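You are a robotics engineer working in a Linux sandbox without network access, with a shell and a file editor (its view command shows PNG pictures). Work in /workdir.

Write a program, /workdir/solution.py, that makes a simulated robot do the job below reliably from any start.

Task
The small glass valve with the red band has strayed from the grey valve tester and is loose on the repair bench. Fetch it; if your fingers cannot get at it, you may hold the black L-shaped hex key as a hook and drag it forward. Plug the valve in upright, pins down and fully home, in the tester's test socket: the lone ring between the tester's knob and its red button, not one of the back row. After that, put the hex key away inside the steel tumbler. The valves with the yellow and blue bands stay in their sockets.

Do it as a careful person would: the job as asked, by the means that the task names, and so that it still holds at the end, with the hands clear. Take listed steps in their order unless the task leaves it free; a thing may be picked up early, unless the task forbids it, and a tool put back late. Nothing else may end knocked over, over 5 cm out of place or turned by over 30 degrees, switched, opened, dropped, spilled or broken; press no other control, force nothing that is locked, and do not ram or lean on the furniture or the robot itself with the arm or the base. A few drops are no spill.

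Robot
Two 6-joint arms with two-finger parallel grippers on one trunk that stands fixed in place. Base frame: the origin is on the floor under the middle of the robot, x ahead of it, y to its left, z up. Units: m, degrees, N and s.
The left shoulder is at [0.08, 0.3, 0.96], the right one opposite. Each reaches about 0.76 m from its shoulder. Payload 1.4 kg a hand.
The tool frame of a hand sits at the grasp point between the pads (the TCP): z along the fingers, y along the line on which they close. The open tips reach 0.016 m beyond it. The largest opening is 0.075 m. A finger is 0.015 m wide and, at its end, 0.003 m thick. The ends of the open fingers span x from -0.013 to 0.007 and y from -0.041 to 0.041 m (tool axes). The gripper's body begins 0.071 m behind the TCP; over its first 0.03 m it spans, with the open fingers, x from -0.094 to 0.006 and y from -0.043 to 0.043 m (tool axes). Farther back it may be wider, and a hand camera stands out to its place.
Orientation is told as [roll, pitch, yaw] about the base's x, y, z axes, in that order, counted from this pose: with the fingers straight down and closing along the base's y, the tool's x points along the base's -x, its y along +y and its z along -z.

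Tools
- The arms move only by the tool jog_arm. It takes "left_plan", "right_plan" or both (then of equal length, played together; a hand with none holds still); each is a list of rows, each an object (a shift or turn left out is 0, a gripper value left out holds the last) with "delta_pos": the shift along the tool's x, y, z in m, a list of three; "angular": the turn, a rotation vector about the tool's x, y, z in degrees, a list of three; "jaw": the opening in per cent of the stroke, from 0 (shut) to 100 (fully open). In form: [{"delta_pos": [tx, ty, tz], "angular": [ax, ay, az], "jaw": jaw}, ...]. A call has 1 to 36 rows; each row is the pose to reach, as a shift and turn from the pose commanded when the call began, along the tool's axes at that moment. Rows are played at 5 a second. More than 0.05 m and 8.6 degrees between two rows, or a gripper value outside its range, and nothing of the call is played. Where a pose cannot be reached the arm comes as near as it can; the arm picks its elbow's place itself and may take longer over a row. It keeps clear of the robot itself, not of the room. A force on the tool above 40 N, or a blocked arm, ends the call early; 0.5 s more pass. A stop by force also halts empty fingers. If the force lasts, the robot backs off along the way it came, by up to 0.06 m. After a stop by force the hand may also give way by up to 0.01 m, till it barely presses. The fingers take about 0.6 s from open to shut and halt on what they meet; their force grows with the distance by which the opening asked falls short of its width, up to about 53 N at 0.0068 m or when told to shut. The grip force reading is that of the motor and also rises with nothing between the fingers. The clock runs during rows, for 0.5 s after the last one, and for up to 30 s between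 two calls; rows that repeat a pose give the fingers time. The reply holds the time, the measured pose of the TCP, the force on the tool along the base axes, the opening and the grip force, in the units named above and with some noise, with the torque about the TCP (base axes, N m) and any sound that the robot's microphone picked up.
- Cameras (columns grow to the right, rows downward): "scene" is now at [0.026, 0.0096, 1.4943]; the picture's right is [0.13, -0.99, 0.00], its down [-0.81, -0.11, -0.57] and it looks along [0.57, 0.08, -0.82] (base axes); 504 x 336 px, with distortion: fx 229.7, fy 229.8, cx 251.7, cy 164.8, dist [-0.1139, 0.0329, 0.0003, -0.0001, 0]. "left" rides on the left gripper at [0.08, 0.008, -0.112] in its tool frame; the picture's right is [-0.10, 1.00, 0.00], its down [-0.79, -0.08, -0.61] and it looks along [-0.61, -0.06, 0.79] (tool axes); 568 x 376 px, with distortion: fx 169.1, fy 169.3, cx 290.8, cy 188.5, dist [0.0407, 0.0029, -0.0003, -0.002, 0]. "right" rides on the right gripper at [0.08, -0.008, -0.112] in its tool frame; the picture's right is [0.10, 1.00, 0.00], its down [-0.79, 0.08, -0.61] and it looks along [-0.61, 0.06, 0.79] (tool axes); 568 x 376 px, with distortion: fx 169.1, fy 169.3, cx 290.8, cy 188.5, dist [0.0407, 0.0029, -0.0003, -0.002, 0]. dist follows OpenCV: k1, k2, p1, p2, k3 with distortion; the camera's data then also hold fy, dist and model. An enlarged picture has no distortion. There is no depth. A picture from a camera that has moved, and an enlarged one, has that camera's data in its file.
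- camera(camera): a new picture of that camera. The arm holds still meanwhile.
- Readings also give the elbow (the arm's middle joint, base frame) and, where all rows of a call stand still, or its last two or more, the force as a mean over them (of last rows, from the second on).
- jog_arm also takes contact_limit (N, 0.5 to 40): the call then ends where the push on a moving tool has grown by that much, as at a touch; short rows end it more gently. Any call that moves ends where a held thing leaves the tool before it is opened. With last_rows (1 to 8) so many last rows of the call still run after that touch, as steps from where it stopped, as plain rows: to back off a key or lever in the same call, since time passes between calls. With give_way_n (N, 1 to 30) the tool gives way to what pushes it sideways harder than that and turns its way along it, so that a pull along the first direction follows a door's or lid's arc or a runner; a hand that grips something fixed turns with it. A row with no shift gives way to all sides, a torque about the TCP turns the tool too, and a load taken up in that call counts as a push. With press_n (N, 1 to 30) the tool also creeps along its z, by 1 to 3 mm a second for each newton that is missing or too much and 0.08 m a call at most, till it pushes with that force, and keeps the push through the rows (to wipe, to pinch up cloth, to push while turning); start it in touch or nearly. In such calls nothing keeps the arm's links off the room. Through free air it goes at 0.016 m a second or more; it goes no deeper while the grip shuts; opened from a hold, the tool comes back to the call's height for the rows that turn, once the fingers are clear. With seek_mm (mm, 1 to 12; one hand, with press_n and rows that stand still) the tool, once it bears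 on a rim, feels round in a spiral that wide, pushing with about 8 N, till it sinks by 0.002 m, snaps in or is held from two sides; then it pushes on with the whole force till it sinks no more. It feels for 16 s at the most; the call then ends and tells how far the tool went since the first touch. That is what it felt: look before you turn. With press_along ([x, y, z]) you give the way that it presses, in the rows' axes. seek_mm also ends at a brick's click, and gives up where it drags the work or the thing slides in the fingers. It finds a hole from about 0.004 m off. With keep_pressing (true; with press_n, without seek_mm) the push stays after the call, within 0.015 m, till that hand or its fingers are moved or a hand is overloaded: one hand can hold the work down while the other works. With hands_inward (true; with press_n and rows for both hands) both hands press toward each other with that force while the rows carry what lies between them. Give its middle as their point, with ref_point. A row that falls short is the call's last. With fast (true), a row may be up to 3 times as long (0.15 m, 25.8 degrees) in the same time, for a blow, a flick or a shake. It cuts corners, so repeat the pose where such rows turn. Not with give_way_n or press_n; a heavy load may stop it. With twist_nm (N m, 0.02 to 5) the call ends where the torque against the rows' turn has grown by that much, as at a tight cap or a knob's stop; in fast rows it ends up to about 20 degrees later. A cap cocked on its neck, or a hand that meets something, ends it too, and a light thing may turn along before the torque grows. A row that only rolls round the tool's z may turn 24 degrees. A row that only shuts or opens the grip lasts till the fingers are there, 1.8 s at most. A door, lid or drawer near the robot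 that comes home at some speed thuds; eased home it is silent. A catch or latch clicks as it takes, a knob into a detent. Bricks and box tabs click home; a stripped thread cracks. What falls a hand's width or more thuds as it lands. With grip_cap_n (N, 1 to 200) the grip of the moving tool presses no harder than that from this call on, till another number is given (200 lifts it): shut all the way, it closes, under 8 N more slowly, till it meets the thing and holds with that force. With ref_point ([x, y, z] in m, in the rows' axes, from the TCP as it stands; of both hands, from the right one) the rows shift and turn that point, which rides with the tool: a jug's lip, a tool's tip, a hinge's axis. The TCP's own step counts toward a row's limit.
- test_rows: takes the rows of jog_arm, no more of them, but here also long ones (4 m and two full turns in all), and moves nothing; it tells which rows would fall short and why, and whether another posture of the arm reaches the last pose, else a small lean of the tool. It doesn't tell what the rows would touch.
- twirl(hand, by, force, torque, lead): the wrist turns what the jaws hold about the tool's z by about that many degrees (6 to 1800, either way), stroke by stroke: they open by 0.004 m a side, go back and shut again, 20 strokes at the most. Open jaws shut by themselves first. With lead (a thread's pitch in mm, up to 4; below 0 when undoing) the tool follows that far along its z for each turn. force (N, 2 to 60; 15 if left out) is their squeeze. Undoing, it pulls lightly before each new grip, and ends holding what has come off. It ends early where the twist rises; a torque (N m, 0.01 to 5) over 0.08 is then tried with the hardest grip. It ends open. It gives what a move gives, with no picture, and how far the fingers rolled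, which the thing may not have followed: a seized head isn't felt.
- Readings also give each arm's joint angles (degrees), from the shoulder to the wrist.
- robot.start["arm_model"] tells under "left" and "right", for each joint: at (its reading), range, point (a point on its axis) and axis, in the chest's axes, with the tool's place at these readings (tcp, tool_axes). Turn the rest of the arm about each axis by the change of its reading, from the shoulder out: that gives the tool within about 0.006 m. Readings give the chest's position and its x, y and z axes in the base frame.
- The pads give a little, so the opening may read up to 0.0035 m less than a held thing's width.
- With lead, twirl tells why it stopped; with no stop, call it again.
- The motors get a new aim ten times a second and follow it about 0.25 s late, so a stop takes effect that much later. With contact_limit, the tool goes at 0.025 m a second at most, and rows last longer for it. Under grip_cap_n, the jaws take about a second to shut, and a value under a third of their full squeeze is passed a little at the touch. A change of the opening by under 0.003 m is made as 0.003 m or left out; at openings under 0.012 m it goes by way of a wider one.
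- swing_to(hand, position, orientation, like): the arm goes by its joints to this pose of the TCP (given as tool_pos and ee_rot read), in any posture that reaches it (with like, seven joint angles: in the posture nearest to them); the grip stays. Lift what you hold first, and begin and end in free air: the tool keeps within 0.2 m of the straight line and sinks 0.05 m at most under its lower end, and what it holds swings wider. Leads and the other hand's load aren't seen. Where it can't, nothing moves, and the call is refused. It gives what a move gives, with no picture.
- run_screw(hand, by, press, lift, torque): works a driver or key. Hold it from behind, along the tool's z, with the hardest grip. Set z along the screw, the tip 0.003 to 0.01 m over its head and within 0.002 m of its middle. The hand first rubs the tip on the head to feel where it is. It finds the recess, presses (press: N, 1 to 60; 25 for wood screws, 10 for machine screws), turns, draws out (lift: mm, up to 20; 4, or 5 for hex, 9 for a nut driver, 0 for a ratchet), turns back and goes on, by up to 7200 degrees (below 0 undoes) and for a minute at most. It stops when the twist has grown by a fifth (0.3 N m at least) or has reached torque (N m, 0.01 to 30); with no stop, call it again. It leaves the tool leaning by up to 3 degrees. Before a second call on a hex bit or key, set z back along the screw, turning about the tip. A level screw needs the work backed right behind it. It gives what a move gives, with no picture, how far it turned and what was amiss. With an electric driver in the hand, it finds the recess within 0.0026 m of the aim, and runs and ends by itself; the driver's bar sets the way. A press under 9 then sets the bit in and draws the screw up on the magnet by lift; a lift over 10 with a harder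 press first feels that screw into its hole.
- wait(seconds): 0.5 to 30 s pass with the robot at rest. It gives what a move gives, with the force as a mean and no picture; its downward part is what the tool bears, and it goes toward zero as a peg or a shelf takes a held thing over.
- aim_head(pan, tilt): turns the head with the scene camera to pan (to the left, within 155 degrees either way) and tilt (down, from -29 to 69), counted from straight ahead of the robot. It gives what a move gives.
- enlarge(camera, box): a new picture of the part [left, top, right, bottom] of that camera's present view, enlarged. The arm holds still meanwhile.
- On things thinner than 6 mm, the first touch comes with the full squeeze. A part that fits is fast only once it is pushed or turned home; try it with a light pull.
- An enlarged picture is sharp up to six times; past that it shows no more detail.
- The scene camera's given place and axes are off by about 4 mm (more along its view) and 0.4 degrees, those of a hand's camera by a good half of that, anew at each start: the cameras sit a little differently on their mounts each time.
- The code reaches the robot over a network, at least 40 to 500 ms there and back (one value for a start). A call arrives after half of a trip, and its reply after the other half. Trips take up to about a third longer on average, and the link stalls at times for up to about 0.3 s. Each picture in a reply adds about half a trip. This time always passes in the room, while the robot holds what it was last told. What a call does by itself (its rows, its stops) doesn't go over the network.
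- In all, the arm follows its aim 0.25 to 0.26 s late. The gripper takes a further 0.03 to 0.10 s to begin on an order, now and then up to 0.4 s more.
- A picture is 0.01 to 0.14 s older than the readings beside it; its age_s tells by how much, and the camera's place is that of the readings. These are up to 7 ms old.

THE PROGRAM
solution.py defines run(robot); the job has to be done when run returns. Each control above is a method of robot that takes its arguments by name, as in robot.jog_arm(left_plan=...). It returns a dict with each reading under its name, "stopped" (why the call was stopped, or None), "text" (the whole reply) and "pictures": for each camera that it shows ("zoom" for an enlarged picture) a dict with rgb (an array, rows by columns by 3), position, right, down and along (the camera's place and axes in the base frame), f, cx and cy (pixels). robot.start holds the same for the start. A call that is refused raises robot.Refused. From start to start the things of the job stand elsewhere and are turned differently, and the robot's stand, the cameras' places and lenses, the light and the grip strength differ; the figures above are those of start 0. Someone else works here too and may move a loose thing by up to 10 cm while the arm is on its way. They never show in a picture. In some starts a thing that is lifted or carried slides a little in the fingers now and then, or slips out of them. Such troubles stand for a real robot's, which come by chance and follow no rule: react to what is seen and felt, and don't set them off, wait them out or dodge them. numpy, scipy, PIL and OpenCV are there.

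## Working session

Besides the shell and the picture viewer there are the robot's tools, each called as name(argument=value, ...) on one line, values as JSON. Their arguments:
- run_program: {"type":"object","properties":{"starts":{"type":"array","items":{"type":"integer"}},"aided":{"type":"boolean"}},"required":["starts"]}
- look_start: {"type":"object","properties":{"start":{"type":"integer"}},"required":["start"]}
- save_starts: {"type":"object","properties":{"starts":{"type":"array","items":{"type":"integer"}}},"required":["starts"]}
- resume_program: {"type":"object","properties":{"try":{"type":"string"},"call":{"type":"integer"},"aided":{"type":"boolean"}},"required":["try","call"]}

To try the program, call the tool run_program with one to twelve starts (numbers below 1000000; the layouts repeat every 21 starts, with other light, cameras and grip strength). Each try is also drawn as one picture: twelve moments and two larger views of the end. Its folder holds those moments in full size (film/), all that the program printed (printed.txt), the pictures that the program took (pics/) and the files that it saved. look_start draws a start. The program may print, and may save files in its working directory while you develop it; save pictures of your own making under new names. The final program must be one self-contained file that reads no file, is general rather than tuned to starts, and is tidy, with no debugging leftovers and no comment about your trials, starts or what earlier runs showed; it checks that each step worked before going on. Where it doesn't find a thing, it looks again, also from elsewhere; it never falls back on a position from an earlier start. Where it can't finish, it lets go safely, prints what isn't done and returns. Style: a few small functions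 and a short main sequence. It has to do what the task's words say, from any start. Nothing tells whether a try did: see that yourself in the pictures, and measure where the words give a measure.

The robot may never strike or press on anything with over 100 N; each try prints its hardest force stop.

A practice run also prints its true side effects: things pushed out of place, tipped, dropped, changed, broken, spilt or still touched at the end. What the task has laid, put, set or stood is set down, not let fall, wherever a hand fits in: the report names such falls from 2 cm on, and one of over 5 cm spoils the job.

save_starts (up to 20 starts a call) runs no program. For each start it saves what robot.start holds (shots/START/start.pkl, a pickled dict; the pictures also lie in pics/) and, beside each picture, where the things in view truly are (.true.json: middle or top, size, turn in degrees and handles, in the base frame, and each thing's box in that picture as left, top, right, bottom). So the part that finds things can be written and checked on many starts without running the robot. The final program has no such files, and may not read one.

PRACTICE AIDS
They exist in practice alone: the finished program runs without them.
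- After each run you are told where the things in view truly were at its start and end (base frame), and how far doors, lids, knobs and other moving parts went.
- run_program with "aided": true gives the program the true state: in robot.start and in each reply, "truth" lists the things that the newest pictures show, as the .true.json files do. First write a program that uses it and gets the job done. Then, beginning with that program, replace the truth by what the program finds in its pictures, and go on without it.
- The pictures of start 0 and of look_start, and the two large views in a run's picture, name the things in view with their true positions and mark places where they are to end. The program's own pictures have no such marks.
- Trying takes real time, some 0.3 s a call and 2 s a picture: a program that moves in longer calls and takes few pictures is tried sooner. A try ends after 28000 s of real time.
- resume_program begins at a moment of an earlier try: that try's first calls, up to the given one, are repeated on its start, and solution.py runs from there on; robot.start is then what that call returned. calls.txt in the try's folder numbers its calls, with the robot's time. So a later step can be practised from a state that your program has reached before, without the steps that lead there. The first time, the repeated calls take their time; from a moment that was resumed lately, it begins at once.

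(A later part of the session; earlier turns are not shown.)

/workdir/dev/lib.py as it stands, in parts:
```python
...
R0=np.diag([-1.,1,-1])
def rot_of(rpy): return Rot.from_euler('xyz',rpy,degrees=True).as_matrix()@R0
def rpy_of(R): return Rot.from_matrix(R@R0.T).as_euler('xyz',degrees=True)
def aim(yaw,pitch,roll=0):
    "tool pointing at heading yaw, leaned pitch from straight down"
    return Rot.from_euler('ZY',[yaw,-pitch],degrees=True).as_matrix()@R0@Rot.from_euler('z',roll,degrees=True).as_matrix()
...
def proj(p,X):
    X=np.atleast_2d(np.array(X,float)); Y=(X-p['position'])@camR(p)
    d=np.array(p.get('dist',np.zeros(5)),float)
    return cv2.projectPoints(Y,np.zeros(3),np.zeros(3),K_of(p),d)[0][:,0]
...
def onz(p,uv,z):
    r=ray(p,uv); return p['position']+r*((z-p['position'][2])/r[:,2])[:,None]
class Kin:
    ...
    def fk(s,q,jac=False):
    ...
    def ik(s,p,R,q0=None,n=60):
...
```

```bash
cd /workdir; cat > dev/mot.py <<'E'
class Rig:
    def __init__(s,robot):
        s.r=robot; s.last=robot.start; s.log=[]; s.kin={h:Kin(robot.start,h) for h in('left','right')} if 'arm_model' in robot.start else None
    def call(s,name,tag='',**k):
        r=getattr(s.r,name)(**k)
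        if 'left_tool_pos' in r: s.last=r
        s.log.append(dict(name=name,tag=tag,args=k,reply=r,state={a:b for a,b in s.last.items() if a not in('pictures','truth','text')}))
        return r
    def pose(s,h): return np.array(s.last[h+'_tool_pos']),rot_of(s.last[h+'_ee_rot'])
    def shift(s,h,dp,dR=None,jaw=None,step=0.02,turn=6,hold=0,tag='',**k):
        p,R=s.pose(h); d=R.T@np.array(dp,float); w=np.zeros(3) if dR is None else Rot.from_matrix(R.T@dR@R).as_rotvec(degrees=True)
        n=int(min(36-hold,max(1,np.ceil(np.linalg.norm(d)/step),np.ceil(np.linalg.norm(w)/turn))))
        rows=[dict(delta_pos=(d*min(1,i/n)).tolist(),angular=(w*min(1,i/n)).tolist()) for i in range(1,n+1+hold)]
        if jaw is not None: rows[0]['jaw']=jaw
        return s.call('jog_arm',tag,**{h+'_plan':rows},**k)
    def move(s,h,p,R,**k):
        p0,R0_=s.pose(h); r=s.shift(h,np.array(p)-p0,R@R0_.T,**k)
        p1,R1=s.pose(h); print('move',h,'err mm',np.round((p1-p)*1e3,1),'deg',np.round(Rot.from_matrix(R1@R.T).as_rotvec(degrees=True),1),'F',s.last[h+'_ft_force'],r['stopped'],list(r['pictures']))
        return r
    def swing(s,h,p,R):
        return s.call('swing_to',hand=h,position=list(map(float,p)),orientation=rpy_of(R).tolist())
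    def pic(s,c,tag=''): return s.call('camera',tag,camera=c)['pictures'][c]
    def zoom(s,c,p,X,k=6,tag=''):
        h,w=p['rgb'].shape[:2]; u,v=proj(p,X)[0]
        u=np.clip(u,w/2/k,w-w/2/k);v=np.clip(v,h/2/k,h-h/2/k)
        return s.call('enlarge',tag,camera=c,box=[float(u-w/2/k),float(v-h/2/k),float(u+w/2/k),float(v+h/2/k)])['pictures']['zoom']
    def save(s): pickle.dump((s.r.start,s.log),open('log.pkl','wb'))
E
cat > solution.py <<'E'
exec(open('/workdir/dev/lib.py').read()); exec(open('/workdir/dev/mot.py').read())
def run(robot):
    g=Rig(robot); sc=robot.start['pictures']['scene']
    try:
        g.zoom('scene',sc,[0.35,0.3,0.98],4)
        g.move('right',[0.40,-0.25,1.02],aim(10,30))
        g.swing('right',[0.5,0.0,1.0],aim(60,55))
        g.move('left',[0.45,0.3,1.0],aim(0,30))
        g.move('left',[0.64,0.32,0.96],aim(2,48))
        g.move('left',[0.64,0.32,0.96],aim(2,48))
        g.move('left',[0.68,0.32,0.91],aim(2,48))
        g.move('left',[0.68,0.32,0.91],aim(2,48))
        p=g.pic('left'); g.zoom('left',p,[0.7,0.32,0.86],4)
        p=g.pic('right'); g.zoom('right',p,[0.63,0.32,0.88],3)
        g.move('left',[0.6,0.32,1.0],aim(2,48))
        g.swing('right',[0.4,-0.25,1.02],aim(10,30))
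        rng=np.random.default_rng(0)
        for i in range(14):
            P=np.array([0.58,0.08,0.99])+rng.uniform(-1,1,3)*[0.04,0.06,0.025]
            g.move('left',P,aim(-22+rng.uniform(-15,15),50+rng.uniform(-4,8),rng.uniform(-10,10)))
            g.pic('left','cal')
        g.move('left',[0.6,0.07,0.98],aim(-22,48))
        g.pic('left','cal')
        for d in ([0.002,0,0],)*3+([-0.002,0,0],)*4+([0,0.002,0],)*3+([0,-0.002,0],)*4+([0,0,0.002],)*3+([0,0,-0.002],)*4:
            p0,R0_=g.pose('left'); g.shift('left',d); p1,R1=g.pose('left')
            print(d,np.round((p1-p0)*1e3,1),np.round(Rot.from_matrix(R1@R0_.T).as_rotvec(degrees=True),1),g.last['left_ft_force'])
            g.pic('left','small')
    finally: g.save()
E
```

```text
(no output)
```

run_program(starts=[0])

```text
start 0: the program ran to its end; ended at 63 s after 86 calls; force stops 0; side effects: none; picture: runs/005_start0/film.png
truly, at the start (base frame, m): banded valve middle [0.7, 0.32, 0.853], turned 0.0 degrees; valve tester test socket middle [0.626, 0.06, 0.892], turned -90.0 degrees; hex key middle [0.509, 0.281, 0.822], turned 118.0 degrees; steel tumbler middle [0.524, -0.029, 0.864], turned 42.0 degrees; pickup winder crank middle [0.548, -0.37, 0.895], turned to 0.0 degrees (shut 0.0, open 360.0); heater voltage knob middle [0.626, 0.155, 0.899], turned to 0.0 degrees (shut 0.0, open 120.0); valve tester power switch middle [0.626, -0.14, 0.896], turned to -7.0 degrees (shut -7.0, open 7.0); shorts test button middle [0.621, -0.085, 0.894], slid to -0.0 (shut 0.0, open 0.003); pickup bobbin middle [0.716, -0.34, 0.895], turned to 0.0 degrees (shut 0.0, open 360.0); crimping lever middle [0.599, -0.55, 1.007], turned to -50.0 degrees (shut -50.0, open 3.0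); emission test button middle [0.621, -0.03, 0.894], slid to -0.0 (shut 0.0, open 0.003); small parts drawer middle [0.636, 0.5, 0.716], slid to 0.0 (shut 0.0, open 0.3); banded valve middle [0.741, 0.13, 0.918], turned -90.0 degrees; solder reel middle [0.766, 0.42, 0.834], turned 0.0 degrees; waxing sponge middle [0.536, -0.67, 0.836]; banded valve middle [0.741, 0.08, 0.918], turned -90.0 degrees
truly, at the end (base frame, m): banded valve middle [0.7, 0.32, 0.853], turned 0.0 degrees; valve tester test socket middle [0.626, 0.06, 0.892], turned -90.0 degrees; hex key middle [0.509, 0.281, 0.822], turned 118.0 degrees; steel tumbler middle [0.524, -0.029, 0.864], turned 42.0 degrees; heater voltage knob middle [0.626, 0.155, 0.899], turned to 0.0 degrees (shut 0.0, open 120.0); emission test button middle [0.621, -0.03, 0.894], slid to -0.0 (shut 0.0, open 0.003); banded valve middle [0.741, 0.08, 0.918], turned -90.0 degrees; banded valve middle [0.741, 0.13, 0.918], turned -90.0 degrees; shorts test button middle [0.621, -0.085, 0.894], slid to -0.0 (shut 0.0, open 0.003); valve tester power switch middle [0.626, -0.14, 0.896], turned to -7.0 degrees (shut -7.0, open 7.0); pickup winder crank middle [0.548, -0.37, 0.895], turned to 0.0 degrees (shut 0.0, open 360.0); turns counter reset button middle [0.608, -0.34, 0.944], slid to -0.0 (shut 0.0, open 0.003); string drawer middle [0.636, 0.0, 0.716], slid to 0.0 (shut 0.0, open 0.3); current limit knob middle [0.897, 0.04, 0.948], turned to 135.0 degrees (shut 0.0, open 270.0); supply power switch middle [0.9, 0.185, 0.952], turned to -7.0 degrees (shut -7.0, open 7.0); pickup bobbin middle [0.716, -0.34, 0.895], turned to 0.0 degrees (shut 0.0, open 360.0)
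truly, parts that move: pickup winder crank turns from 0 (shut) to 360 (open) degrees: 0 at the start, 0 to 0 on the way, 0 at the end; heater voltage knob turns from 0 (shut) to 120 (open) degrees: 0 at the start, 0 to 0 on the way, 0 at the end; valve tester power switch turns from -7 (shut) to 7 (open) degrees: -7 at the start, -7 to -7 on the way, -7 at the end; shorts test button slides from 0 (shut) to 3 (open) mm: -0 at the start, -0 to -0 on the way, -0 at the end; pickup bobbin turns from 0 (shut) to 360 (open) degrees: 0 at the start, 0 to 0 on the way, 0 at the end; crimping lever turns from -50 (shut) to 3 (open) degrees: -50 at the start, -50 to -50 on the way, -50 at the end; emission test button slides from 0 (shut) to 3 (open) mm: -0 at the start, -0 to -0 on the way, -0 at the end; small parts drawer slides from 0 (shut) to 300 (open) mm: 0 at the start, 0 to 0 on the way, 0 at the end
.   -6.2 -16.6] deg [ 0.5  1.4 -1.7] F [-0.8, -0.5, -3.6] None []
move left err mm [ 4.   7.3 20.4] deg [-1.2 -2.3  1.7] F [-12.0, 4.4, -3.9] None []
move left err mm [ -2.7  -3.8 -12. ] deg [ 0.8  2.2 -0.5] F [8.0, -4.5, 1.0] None []
move left err mm [-2.2  2.7 11.8] deg [-0.8 -1.9 -0.3] F [-8.2, 4.4, -2.0] None []
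move left err mm [ 0.7 -1.   5.2] deg [ 0.5 -0.2 -0. ] F [2.0, -1.2, 0.9] None []
move left err mm [  3.   -1.1 -12.4] deg [0.2 0.8 0.6] F [-1.2, -0.8, -1.1] None []
move left err mm [-3.5  2.   7.6] deg [-0.6 -0.6 -0.7] F [-6.9, 4.1, -2.6] None []
move left err mm [ 0.3 -2.2 -8.3] deg [0.6 1.4 0.6] F [9.1, -3.2, 2.1] None []
move left err mm [-0.8  2.2 11. ] deg [-0.6 -1.2 -0.4] F [-10.0, 6.4, -3.5] None []
move left err mm [-0.5 -2.7  1.1] deg [ 0.1 -0.1  0.5] F [6.5, -4.0, 2.8] None []
move left err mm [  1.5   1.1 -13.4] deg [0.5 1.6 0.2] F [0.5, 0.3, -0.9] None []
move left err mm [-1.5  2.9  6.8] deg [-0.3 -1.  -0.8] F [-3.8, 1.3, -2.8] None []
move left err mm [ 1.5 -0.4  7.1] deg [-0.2 -1.  -0.2] F [-11.3, 5.4, -4.4] None []
move left err mm [ 1.7 -1.8  6.9] deg [-0.3 -0.6  0.3] F [-2.6, 2.0, 0.2] None []
[0.002, 0, 0] [-0.7  0.6 -7.2] [ 0.4  0.9 -0.1] [-6.5, 2.8, -2.5]
[0.002, 0, 0] [ 1.7 -0.9 -0.4] [-0.  -0.1  0. ] [-6.5, 3.4, -1.4]
[0.002, 0, 0] [ 1.7 -0.2  0.2] [-0.  -0.   0.1] [-6.6, 3.3, -1.8]
[-0.002, 0, 0] [ 0.2 -0.2  0.3] [-0.  -0.1 -0. ] [1.5, -1.5, 0.9]
[-0.002, 0, 0] [-3.   1.  -7.2] [ 0.4  0.9 -0. ] [4.3, -1.4, 0.7]
[-0.002, 0, 0] [-2.1  0.4 -4.7] [ 0.3  0.7 -0. ] [5.2, -1.8, 0.8]
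[-0.002, 0, 0] [-2.3  0.3 -2.2] [ 0.2  0.3 -0. ] [5.1, -2.4, -0.1]
[0, 0.002, 0] [-0.3  0.9 -0.3] [-0.1 -0.1 -0.1] [1.9, -1.2, -0.2]
[0, 0.002, 0] [0.2 1.4 0.6] [-0.  -0.1  0.2] [6.1, -2.9, 0.9]
[0, 0.002, 0] [-0.9  1.6  0.2] [0. 0. 0.] [8.1, -4.2, 2.6]
[0, -0.002, 0] [-0.8 -0.9 -0.8] [ 0.   0.1 -0. ] [1.8, -0.7, -0.3]
[0, -0.002, 0] [ 0.3 -1.   1.3] [-0.1 -0.2 -0.1] [-2.2, 1.4, -2.9]
[0, -0.002, 0] [ 0.4 -1.3  1.6] [-0.  -0.2  0.1] [-3.4, 1.0, -3.0]
[0, -0.002, 0] [ 1.  -1.8  3.2] [-0.2 -0.5 -0. ] [-5.4, 3.3, -2.8]
[0, 0, 0.002] [ 0.7 -0.5  3.7] [-0.2 -0.3 -0.2] [-4.0, 2.5, -1.8]
[0, 0, 0.002] [-0.5  0.2  0.2] [0.  0.1 0. ] [-3.3, 1.8, -1.6]
[0, 0, 0.002] [ 0.4 -0.1  4. ] [-0.1 -0.2  0. ] [-4.0, 2.4, -1.5]
[0, 0, -0.002] [ 0.1 -0.3  0.1] [0. 0. 0.] [1.4, 0.5, 0.8]
[0, 0, -0.002] [ 0.  -0.1 -0.6] [0. 0. 0.] [3.4, 0.0, 1.5]
[0, 0, -0.002] [ 0.  -0.1 -0.6] [0. 0. 0.] [7.9, -2.4, 2.9]
[0, 0, -0.002] [-0.4  0.2 -2.7] [ 0.1  0.2 -0. ] [2.7, -1.1, 2.8]
```

```bash
cd /workdir; ls runs/005_start0 runs/005_start0/pics | head -40; head -12 runs/005_start0/printed.txt; cat > dev/mont.py <<'E'
import cv2,glob,numpy as np,sys
def mont(fs,out='/workdir/dev/v.png',cols=2,w=852):
    ims=[]
    for f in fs:
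        im=cv2.imread(f) if isinstance(f,str) else f
        im=cv2.resize(im,(w,int(w*0.662)),interpolation=cv2.INTER_CUBIC if w>im.shape[1] else cv2.INTER_AREA)
        if isinstance(f,str): cv2.putText(im,f.split('/')[-1][:-4],(5,20),0,0.6,(0,255,255),1)
        ims.append(im)
    while len(ims)%cols: ims.append(ims[0]*0)
    cv2.imwrite(out,np.vstack([np.hstack(ims[k:k+cols]) for k in range(0,len(ims),cols)]))
if __name__=='__main__':
    d=sys.argv[1]; fs=[]
    for a in sys.argv[4:]: fs+=sorted(glob.glob(f'/workdir/runs/{d}*/pics/{int(a):03d}_*.png'))
    mont(fs,cols=int(sys.argv[2]),w=int(sys.argv[3]))
E
python3 dev/mont.py 005 2 800 1 9 10 11 12 16
```

```text
runs/005_start0:
calls.txt
film
film.png
log.pkl
pics
printed.txt
solution.py

runs/005_start0/pics:
000_left.json
000_left.png
000_right.json
000_right.png
000_scene.json
000_scene.png
001_zoom.json
001_zoom.png
011_left.json
011_left.png
012_zoom.json
012_zoom.png
013_right.json
013_right.png
014_zoom.json
014_zoom.png
019_left.json
019_left.png
021_left.json
021_left.png
023_left.json
023_left.png
026_left.json
026_left.png
028_left.json
028_left.png
030_left.json
030_left.png
032_left.json
032_left.png
move right err mm [ 0.3 -1.7 -1.2] deg [ 0.   0.4 -0.7] F [5.1, 0.4, 3.6] None []
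move left err mm [-0.1  0.4 -2.4] deg [-0.2  0.8 -0.1] F [5.0, -0.5, 1.9] None []
move left err mm [-2.1 -3.8  8.7] deg [-0.  -0.9 -0.3] F [-12.7, -0.8, -2.3] None []
move left err mm [ 1.2  0.  -0.2] deg [ 0.  -0.2  0.1] F [1.0, -1.2, 1.0] None []
move left err mm [-0.2  0.9  0. ] deg [ 0.  -0.1  0.1] F [-12.3, -0.6, -0.7] None []
move left err mm [0.5 0.5 1.9] deg [ 0.  -0.3  0.1] F [-4.6, -0.4, -0.2] None []
move left err mm [ 4.5  0.5 -8.2] deg [-0.   0.6 -0. ] F [8.1, -0.4, 0.3] None []
move left err mm [-4.   4.9  5.6] deg [0.3 0.1 0.8] F [-6.8, 4.2, -1.3] None []
move left err mm [  1.   -6.2 -16.6] deg [ 0.5  1.4 -1.7] F [-0.8, -0.5, -3.6] None []
move left err mm [ 4.   7.3 20.4] deg [-1.2 -2.3  1.7] F [-12.0, 4.4, -3.9] None []
move left err mm [ -2.7  -3.8 -12. ] deg [ 0.8  2.2 -0.5] F [8.0, -4.5, 1.0] None []
move left err mm [-2.2  2.7 11.8] deg [-0.8 -1.9 -0.3] F [-8.2, 4.4, -2.0] None []
```

View /workdir/dev/v.png

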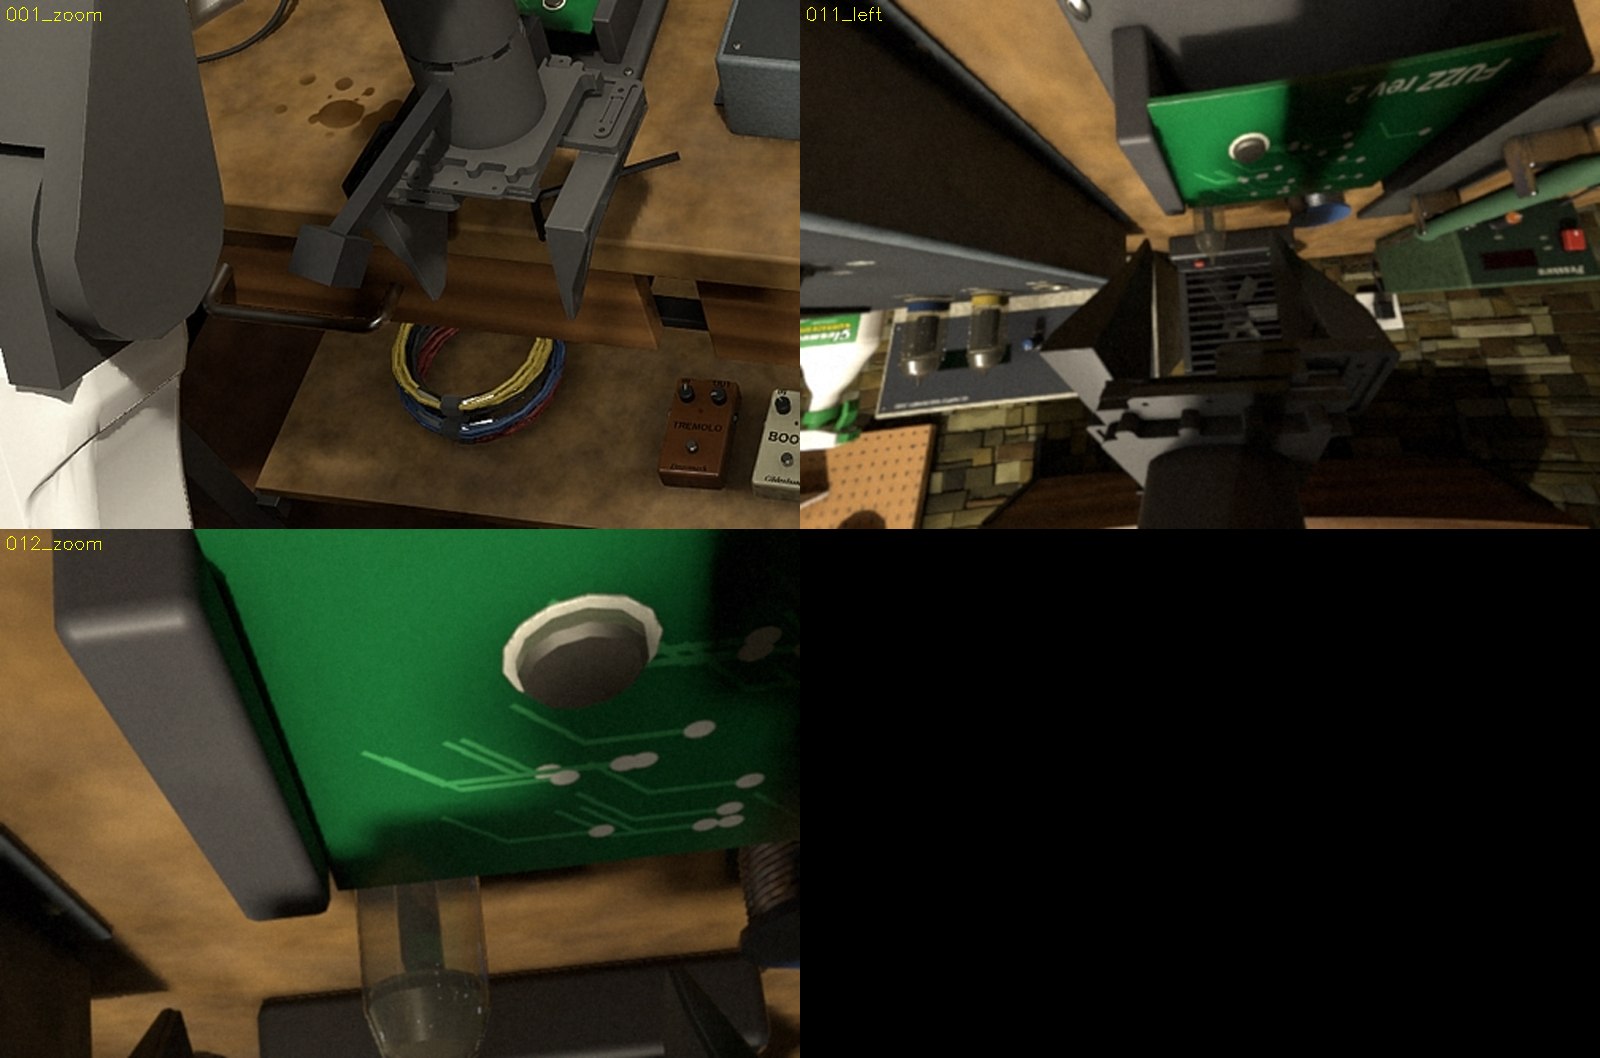

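```bash
cd /workdir; python3 dev/mont.py 005 2 800 13 14 19 30
```

```text
(no output)
```

View /workdir/dev/v.png

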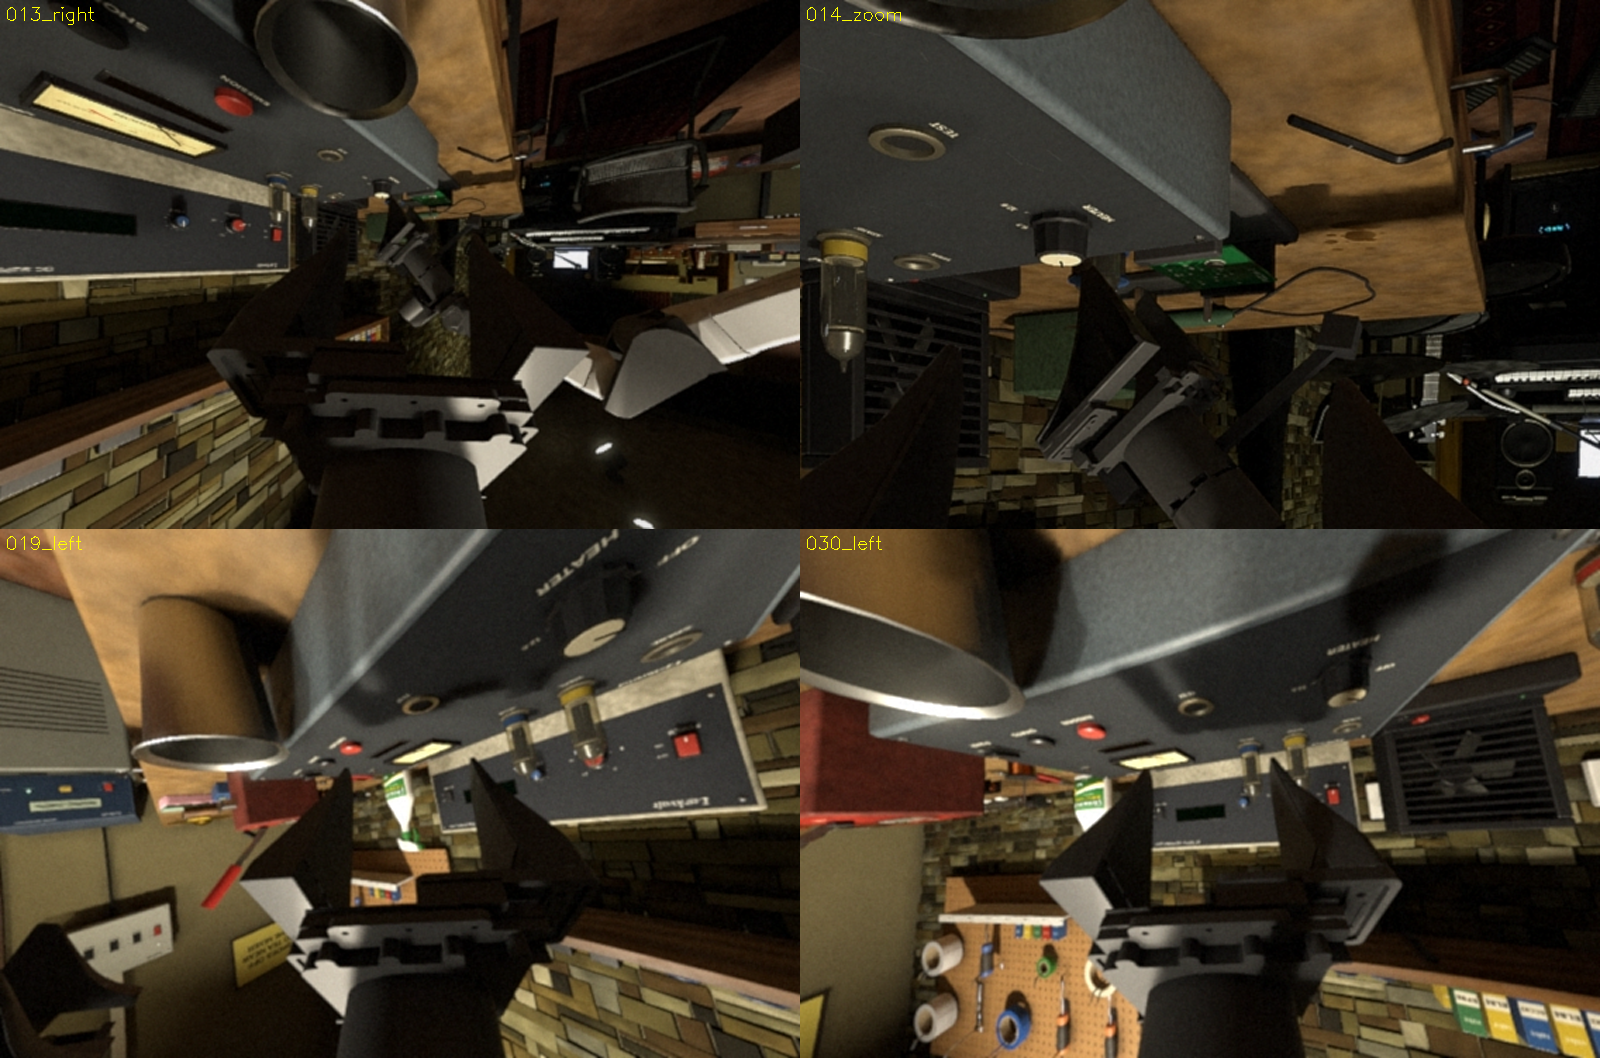

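```bash
cd /workdir/dev; cat > lag.py <<'E'
from lib import *
import sys,glob
np.set_printoptions(precision=2,suppress=True,linewidth=200)
st,log=pickle.load(open(glob.glob(f'/workdir/runs/{sys.argv[1]}*/log.pkl')[0],'rb'))
h='left';K=Kin(st,h)
p=np.array(st[h+'_tool_pos']);R=rot_of(st[h+'_ee_rot']); qp=np.array(st[h+'_joint angles'])
p=np.array([0.4,0.3,0.885]);R=R0
I=K.idx
for i,e in enumerate(log):
    if e['name']=='jog_arm' and h+'_plan' in e['args']:
        r=e['args'][h+'_plan'][-1]
        p=p+R@r['delta_pos'];R=R@Rot.from_rotvec(r['angular'],degrees=True).as_matrix()
        s=e['state'];q0=np.array(s[h+'_joint angles'])
        qm,_=K.ik(np.array(s[h+'_tool_pos']),rot_of(s[h+'_ee_rot']),q0)
        qc,er=K.ik(p,R,q0)
        J=K.fk(q0,True)[2]; tau=J.T@np.r_[s[h+'_ft_force'],s[h+'_wrist_torque']]
        print(i+1,s['t'],'dq',(q0-qp)[I],'lag',(qc-q0)[I],'tau',tau,'fkerr',(K.fk(q0)[0]-s[h+'_tool_pos'])*1e3)
        qp=q0
E
python3 lag.py 005
```

```text
4 5.5 dq [ -0.3 -18.3   0.3 -10.9   0.1   0.2] lag [ 0.27  0.07 -0.66  0.1   0.87  0.31] tau [ 0.16 -0.41 -1.64 -1.2  -0.06  0.05] fkerr [ 0.17  0.11 -0.43]
5 8.2 dq [ -1.4  27.2 -22.2 -24.7   0.4   0.3] lag [-0.41  1.6  -1.93  0.7   0.62 -0.3 ] tau [ 0.27  1.12  3.5   2.73 -0.09  0.01] fkerr [-0.04  0.03 -0.12]
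6 9.0 dq [-0.4  1.7 -1.2  0.2  0.  -0.1] lag [-0.39  1.37 -1.7   0.91  0.6  -0.31] tau [ 0.67 -0.48 -0.52 -0.25 -0.21  0.13] fkerr [0.33 0.48 0.07]
7 10.4 dq [ 0.1 11.9 -9.2 -2.6  0.1  0. ] lag [-0.44  1.72 -2.51  1.48  0.47 -0.34] tau [ 0.08  1.06  3.04  2.51 -0.03  0.06] fkerr [0.13 0.13 0.21]
8 11.3 dq [ 0.   0.  -0.2  0.   0.   0. ] lag [-0.36  1.87 -2.64  1.76  0.45 -0.35] tau [ 0.17  0.41  1.17  0.99 -0.09  0.04] fkerr [ 0.2   0.55 -0.3 ]
13 13.9 dq [ -0.3 -20.9  15.8   6.   -0.3  -0.2] lag [-0.21  0.21 -1.34  1.51  0.56 -0.32] tau [ 0.33 -0.   -1.84 -1.72 -0.04  0.04] fkerr [ 0.02  0.16 -0.07]
15 18.5 dq [ 25.1   3.4   4.2 -15.1 -10.3 -15.7] lag [-0.14  1.7  -1.84  0.67 -0.31 -0.35] tau [-0.55  0.63  2.22  1.59  0.08  0.05] fkerr [0.44 0.14 0.54]
17 20.7 dq [-0.8 -3.   3.2  0.9 19.9 32.3] lag [-0.46 -0.23 -1.72  1.01  0.77  0.37] tau [ 0.51  1.91  1.58  0.66 -0.22 -0.05] fkerr [-0.14  0.04  0.28]
19 22.5 dq [  3.    8.5 -20.7   7.2 -13.6 -20. ] lag [ 0.03  2.01 -2.67  2.17 -0.08 -0.42] tau [ 0.68  1.42  3.47  2.67 -0.15  0.14] fkerr [-0.01 -0.3   0.09]
21 24.4 dq [-2.  -8.6 24.1 -7.9 -4.6 -5.7] lag [-0.45 -0.33 -0.57  0.09  0.12 -0.51] tau [ 0.31 -0.44 -2.43 -1.69  0.01  0.03] fkerr [-0.05 -0.46 -0.62]
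23 26.2 dq [  4.5   2.2 -17.3  11.7  24.7  17.9] lag [-0.12  2.09 -2.8   1.87  0.54 -0.05] tau [-0.32  0.42  2.26  1.87  0.16 -0.13] fkerr [ 0.42  0.06 -0.01]
25 27.6 dq [-2.4  3.9  2.9 -4.2 -7.8  0.8] lag [-0.35  1.74 -1.13  0.63  0.02  0.16] tau [ 0.14 -0.34 -0.71 -0.44  0.04 -0.04] fkerr [0.1  0.38 0.29]
27 29.2 dq [ -8.8  -8.3   7.6   1.  -15.6 -11.6] lag [-0.38  0.15 -1.19  1.47 -0.22 -0.27] tau [ 0.57  0.46  0.55  0.26 -0.1   0.03] fkerr [ 0.22  0.07 -0.44]
29 30.8 dq [ 10.8   9.1 -14.3   8.6  19.4  10.7] lag [-0.19  2.03 -2.81  1.97  0.51  0.12] tau [-0.44  1.12  2.44  1.85  0.15 -0.15] fkerr [-0.02 -0.16 -0.19]
31 32.6 dq [-10.  -17.3  28.4 -17.1 -21.9  -6.6] lag [-0.4   0.07 -0.91  0.43 -0.06 -0.41] tau [-0.15 -0.62 -2.86 -1.95  0.14  0.07] fkerr [ 0.09  0.01 -0.28]
33 34.4 dq [ 11.9  14.4 -24.7  15.6  21.6  17.4] lag [-0.11  1.75 -1.88  1.1   0.52  0.01] tau [-0.52  1.39  3.53  2.7   0.13 -0.26] fkerr [ 0.23  0.18 -0.33]
35 35.8 dq [ -0.3   1.8   3.2  -5.2  -4.3 -16.6] lag [-0.65  1.4  -1.06  0.65 -0.26 -0.49] tau [ 0.33 -1.35 -2.59 -1.75 -0.15  0.1 ] fkerr [ 0.07 -0.54  0.08]
37 37.6 dq [-13.4 -12.5  20.2  -8.9 -21.9 -22.5] lag [-0.33 -0.18 -0.99  0.6  -0.17 -0.54] tau [-0.32  0.43  0.24  0.04  0.14  0.05] fkerr [ 0.04  0.48 -0.08]
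39 38.8 dq [ 1.2 -0.1 -4.2  0.4  7.7  4.7] lag [ 0.24  1.09 -1.66  0.99  0.93  0.28] tau [-0.04  1.19  1.9   1.07  0.01  0.03] fkerr [0.66 0.43 1.09]
41 40.5 dq [  5.9  16.3 -28.5  13.2   7.1   9.3] lag [ 0.01  2.18 -2.81  2.    0.75  0.41] tau [-0.39  1.81  3.69  2.85  0.07 -0.01] fkerr [ 0.01 -0.    0.14]
43 41.7 dq [0.9 0.8 1.1 2.7 1.  6.9] lag [-0.13  1.96 -1.4   1.54  0.34  0.15] tau [-0.39 -0.27  0.42  0.51  0.07 -0.09] fkerr [ 0.55  0.26 -0.34]
45 42.7 dq [ 0.   0.5  0.1  0.3 -0.1  0. ] lag [-0.22  2.   -2.41  1.6   0.37  0.08] tau [ 0.04  1.18  2.21  1.65 -0.04 -0.03] fkerr [ 0.11 -0.17  0.41]
47 43.7 dq [ 0.   0.5 -0.7  0.2  0.   0. ] lag [-0.31  2.06 -2.65  1.78  0.31  0.02] tau [-0.3   0.6   1.84  1.57  0.07 -0.06] fkerr [0.01 0.05 0.21]
49 44.7 dq [-0.1  0.5 -0.7  0.2  0.  -0.1] lag [-0.31  2.13 -2.91  1.97  0.24  0.06] tau [-0.2   0.83  2.    1.64  0.04 -0.08] fkerr [ 0.31  0.59 -0.59]
51 45.8 dq [ 0.   0.  -0.2  0.1  0.   0.1] lag [-0.22  1.49 -1.62  1.4   0.3   0.02] tau [ 0.51 -0.49 -0.73 -0.53 -0.16  0.  ] fkerr [0.36 0.6  0.24]
53 46.8 dq [0.1 0.  1.  0.  0.  0. ] lag [-0.22  0.96 -1.72  1.03  0.37  0.08] tau [-0.2  -0.29 -1.08 -0.94  0.04 -0.04] fkerr [ 0.   -0.08  0.48]
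55 47.8 dq [ 0.1  0.1  0.7 -0.1  0.1  0. ] lag [-0.23  0.31 -1.51  0.78  0.34  0.15] tau [-0.16 -0.39 -1.35 -1.18 -0.01 -0.04] fkerr [ 0.01 -0.37 -0.4 ]
57 48.8 dq [ 0.  -0.4  0.9 -0.3  0.   0. ] lag [-0.14  0.17 -1.49  0.71  0.41  0.21] tau [ 0.17  0.1  -1.05 -1.1  -0.07 -0.04] fkerr [0.42 0.15 0.3 ]
59 49.8 dq [ 0.  -0.2  0.5 -0.2  0.   0. ] lag [-0.35  0.12 -1.58  0.74  0.25  0.06] tau [ 0.3   0.14 -0.35 -0.4  -0.12 -0.05] fkerr [-0.23 -0.34 -0.38]
61 50.9 dq [-0.2 -0.2  0.2 -0.1 -0.1  0. ] lag [-0.36  0.1  -1.4   0.68  0.2  -0.08] tau [ 0.19 -0.4  -1.62 -1.4  -0.08  0.  ] fkerr [-0.07  0.01 -0.14]
63 51.9 dq [-0.1 -0.4  0.7 -0.3  0.  -0.1] lag [-0.47  0.26 -1.7   0.81  0.05 -0.13] tau [ 0.42 -1.26 -2.68 -2.02 -0.13  0.03] fkerr [-0.05 -0.02 -0.49]
65 52.9 dq [0.1 0.  0.1 0.  0.1 0.1] lag [-0.36  0.47 -2.15  0.95  0.1  -0.08] tau [-0.01  0.22 -0.22 -0.3  -0.01 -0.01] fkerr [ 0.12  0.28 -0.37]
67 53.9 dq [ 0.1  0.  -0.2 -0.1  0.   0. ] lag [-0.25  0.7  -2.33  1.2   0.25  0.06] tau [-0.26  1.59  1.63  0.9   0.09 -0.03] fkerr [ 0.37 -0.07 -0.05]
69 54.9 dq [ 0.1  0.  -0.2  0.   0.1  0.1] lag [-0.14  1.01 -2.67  1.45  0.31  0.11] tau [ 0.3   1.62  1.84  1.09 -0.14  0.  ] fkerr [ 0.29  0.22 -0.26]
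71 56.0 dq [ 0.2  0.  -0.4  0.   0.1  0. ] lag [-0.13  1.25 -2.67  1.62  0.36  0.26] tau [-0.45  1.43  2.24  1.55  0.1  -0.1 ] fkerr [-0.16 -0.13 -0.69]
73 57.0 dq [ 0.  -0.1 -0.6  0.3  0.   0. ] lag [-0.13  1.31 -2.42  1.69  0.36  0.25] tau [-0.37  0.88  1.54  1.11  0.09 -0.07] fkerr [ 0.01 -0.01  0.  ]
75 58.0 dq [ 0.   0.  -0.1  0.3  0.   0. ] lag [-0.13  1.42 -2.99  1.98  0.36  0.26] tau [-0.12  0.81  1.31  0.93  0.01 -0.09] fkerr [-0.13  0.07 -0.27]
77 59.0 dq [ 0.  -0.1 -0.8  0.6 -0.1  0. ] lag [-0.12  1.56 -2.72  1.86  0.46  0.26] tau [-0.32  0.7   1.4   1.07  0.06 -0.04] fkerr [-0.16 -0.31  0.74]
79 60.0 dq [0.  0.1 0.  0.  0.1 0. ] lag [-0.13  1.35 -2.06  1.28  0.36  0.25] tau [-0.52 -0.44 -0.52 -0.33  0.11 -0.08] fkerr [-0.11  0.24 -0.34]
81 61.0 dq [ 0.   0.   0.  -0.1  0.   0. ] lag [-0.13  1.33 -1.57  0.92  0.36  0.25] tau [-0.67 -0.73 -1.12 -0.77  0.13 -0.14] fkerr [0.2  0.2  0.52]
83 62.0 dq [ 0.   0.   0.2 -0.2  0.   0. ] lag [-0.13  1.3  -1.28  0.66  0.36  0.25] tau [-0.43 -1.36 -2.55 -1.9   0.04 -0.09] fkerr [0.23 0.29 0.24]
85 63.1 dq [ 0.   0.1  0.5 -0.4  0.   0. ] lag [-0.13  1.18 -1.29  0.59  0.36  0.25] tau [ 0.03 -1.43 -1.56 -0.87 -0.06 -0.03] fkerr [ 0.41  0.19 -0.51]
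```

```bash
cd /workdir/dev; cat >> lib.py <<'E'
def loadpic(f):
    p=json.load(open(f[:-4]+'.json')); p={k:(np.array(v) if isinstance(v,list) else v) for k,v in p.items()}
    p['rgb']=cv2.imread(f)[:,:,::-1].copy(); return p
E
cat > ortho.py <<'E'
from lib import *
a=loadpic('/workdir/runs/004_start0/pics/004_zoom.png');b=loadpic('/workdir/runs/004_start0/pics/005_zoom.png')
def blob(p,X,fn,r=40):
    u,v=proj(p,X)[0]; m=fn(p['rgb'].astype(float)).astype(np.uint8)
    n,l,st,c=cv2.connectedComponentsWithStats(m)
    i=min([i for i in range(1,n) if st[i,4]>40],key=lambda i:np.hypot(*(c[i]-[u,v])))
    cn=max(cv2.findContours((l==i).astype(np.uint8),0,1)[0],key=len)
    return cn[:,0].astype(float)
red=lambda c:(c[...,0]>2*c[...,1])&(c[...,0]>120)
cream=lambda c:c[...,1]>150
ring=lambda c:c[...,0]>85
for nm,p in(('a',a),('b',b)):
    for name,X,fn in(('button',[.621,-.03,.897],red),('knob',[.626,.155,.908],cream),('ring',[.626,.06,.892],ring),('spare',[.741,.18,.892],ring),('meter',[.72,-.05,.9],cream)):
        cn=blob(p,X,fn); W=onz(p,cn,X[2])
        print(nm,name,np.round((W.min(0)+W.max(0))/2,4),np.round(W.max(0)-W.min(0),4))
xs=np.arange(0.80,0.55,-0.00025);ys=np.arange(0.25,-0.13,-0.00025)
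G=np.stack(np.meshgrid(xs,ys,indexing='ij'),-1).reshape(-1,2);G=np.c_[G,np.full(len(G),0.89)]
out=0
for p in(a,b):
    uv=proj(p,G).reshape(len(xs),len(ys),2).astype(np.float32)
    im=cv2.remap(p['rgb'],uv[...,0],uv[...,1],cv2.INTER_CUBIC)
    out=im if p is a else np.where(out.sum(2,keepdims=True)>0,out,im)
out=out[:,:,::-1].copy()
for x in np.arange(.56,.8,.02): cv2.putText(out,f'{x:.2f}',(0,int((0.8-x)/.00025)),0,.5,(0,255,255));cv2.line(out,(40,int((0.8-x)/.00025)),(1520,int((0.8-x)/.00025)),(0,90,90))
for y in np.arange(-.12,.25,.02): cv2.putText(out,f'{y:.2f}',(int((0.25-y)/.00025),15),0,.5,(0,255,255));cv2.line(out,(int((0.25-y)/.00025),20),(int((0.25-y)/.00025),1000),(0,90,90))
cv2.imwrite('v.png',out)
E
python3 ortho.py
```

```text
a button [ 0.6288 -0.0259  0.897 ] [0.0239 0.0194 0.    ]
a knob [0.6369 0.1619 0.908 ] [0.019  0.0187 0.    ]
a ring [0.6173 0.0637 0.892 ] [0.0041 0.0088 0.    ]
a spare [0.7528 0.1869 0.892 ] [0.025  0.0237 0.    ]
a meter [ 0.7369 -0.0346  0.9   ] [0.0488 0.0852 0.    ]
b button [ 0.6284 -0.0258  0.897 ] [0.0245 0.0192 0.    ]
b knob [0.6367 0.1616 0.908 ] [0.0193 0.019  0.    ]
b ring [0.6357 0.0651 0.892 ] [0.0254 0.025  0.    ]
b spare [0.7523 0.1873 0.892 ] [0.0253 0.0245 0.    ]
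b meter [ 0.7367 -0.0172  0.9   ] [0.0487 0.05   0.    ]
```

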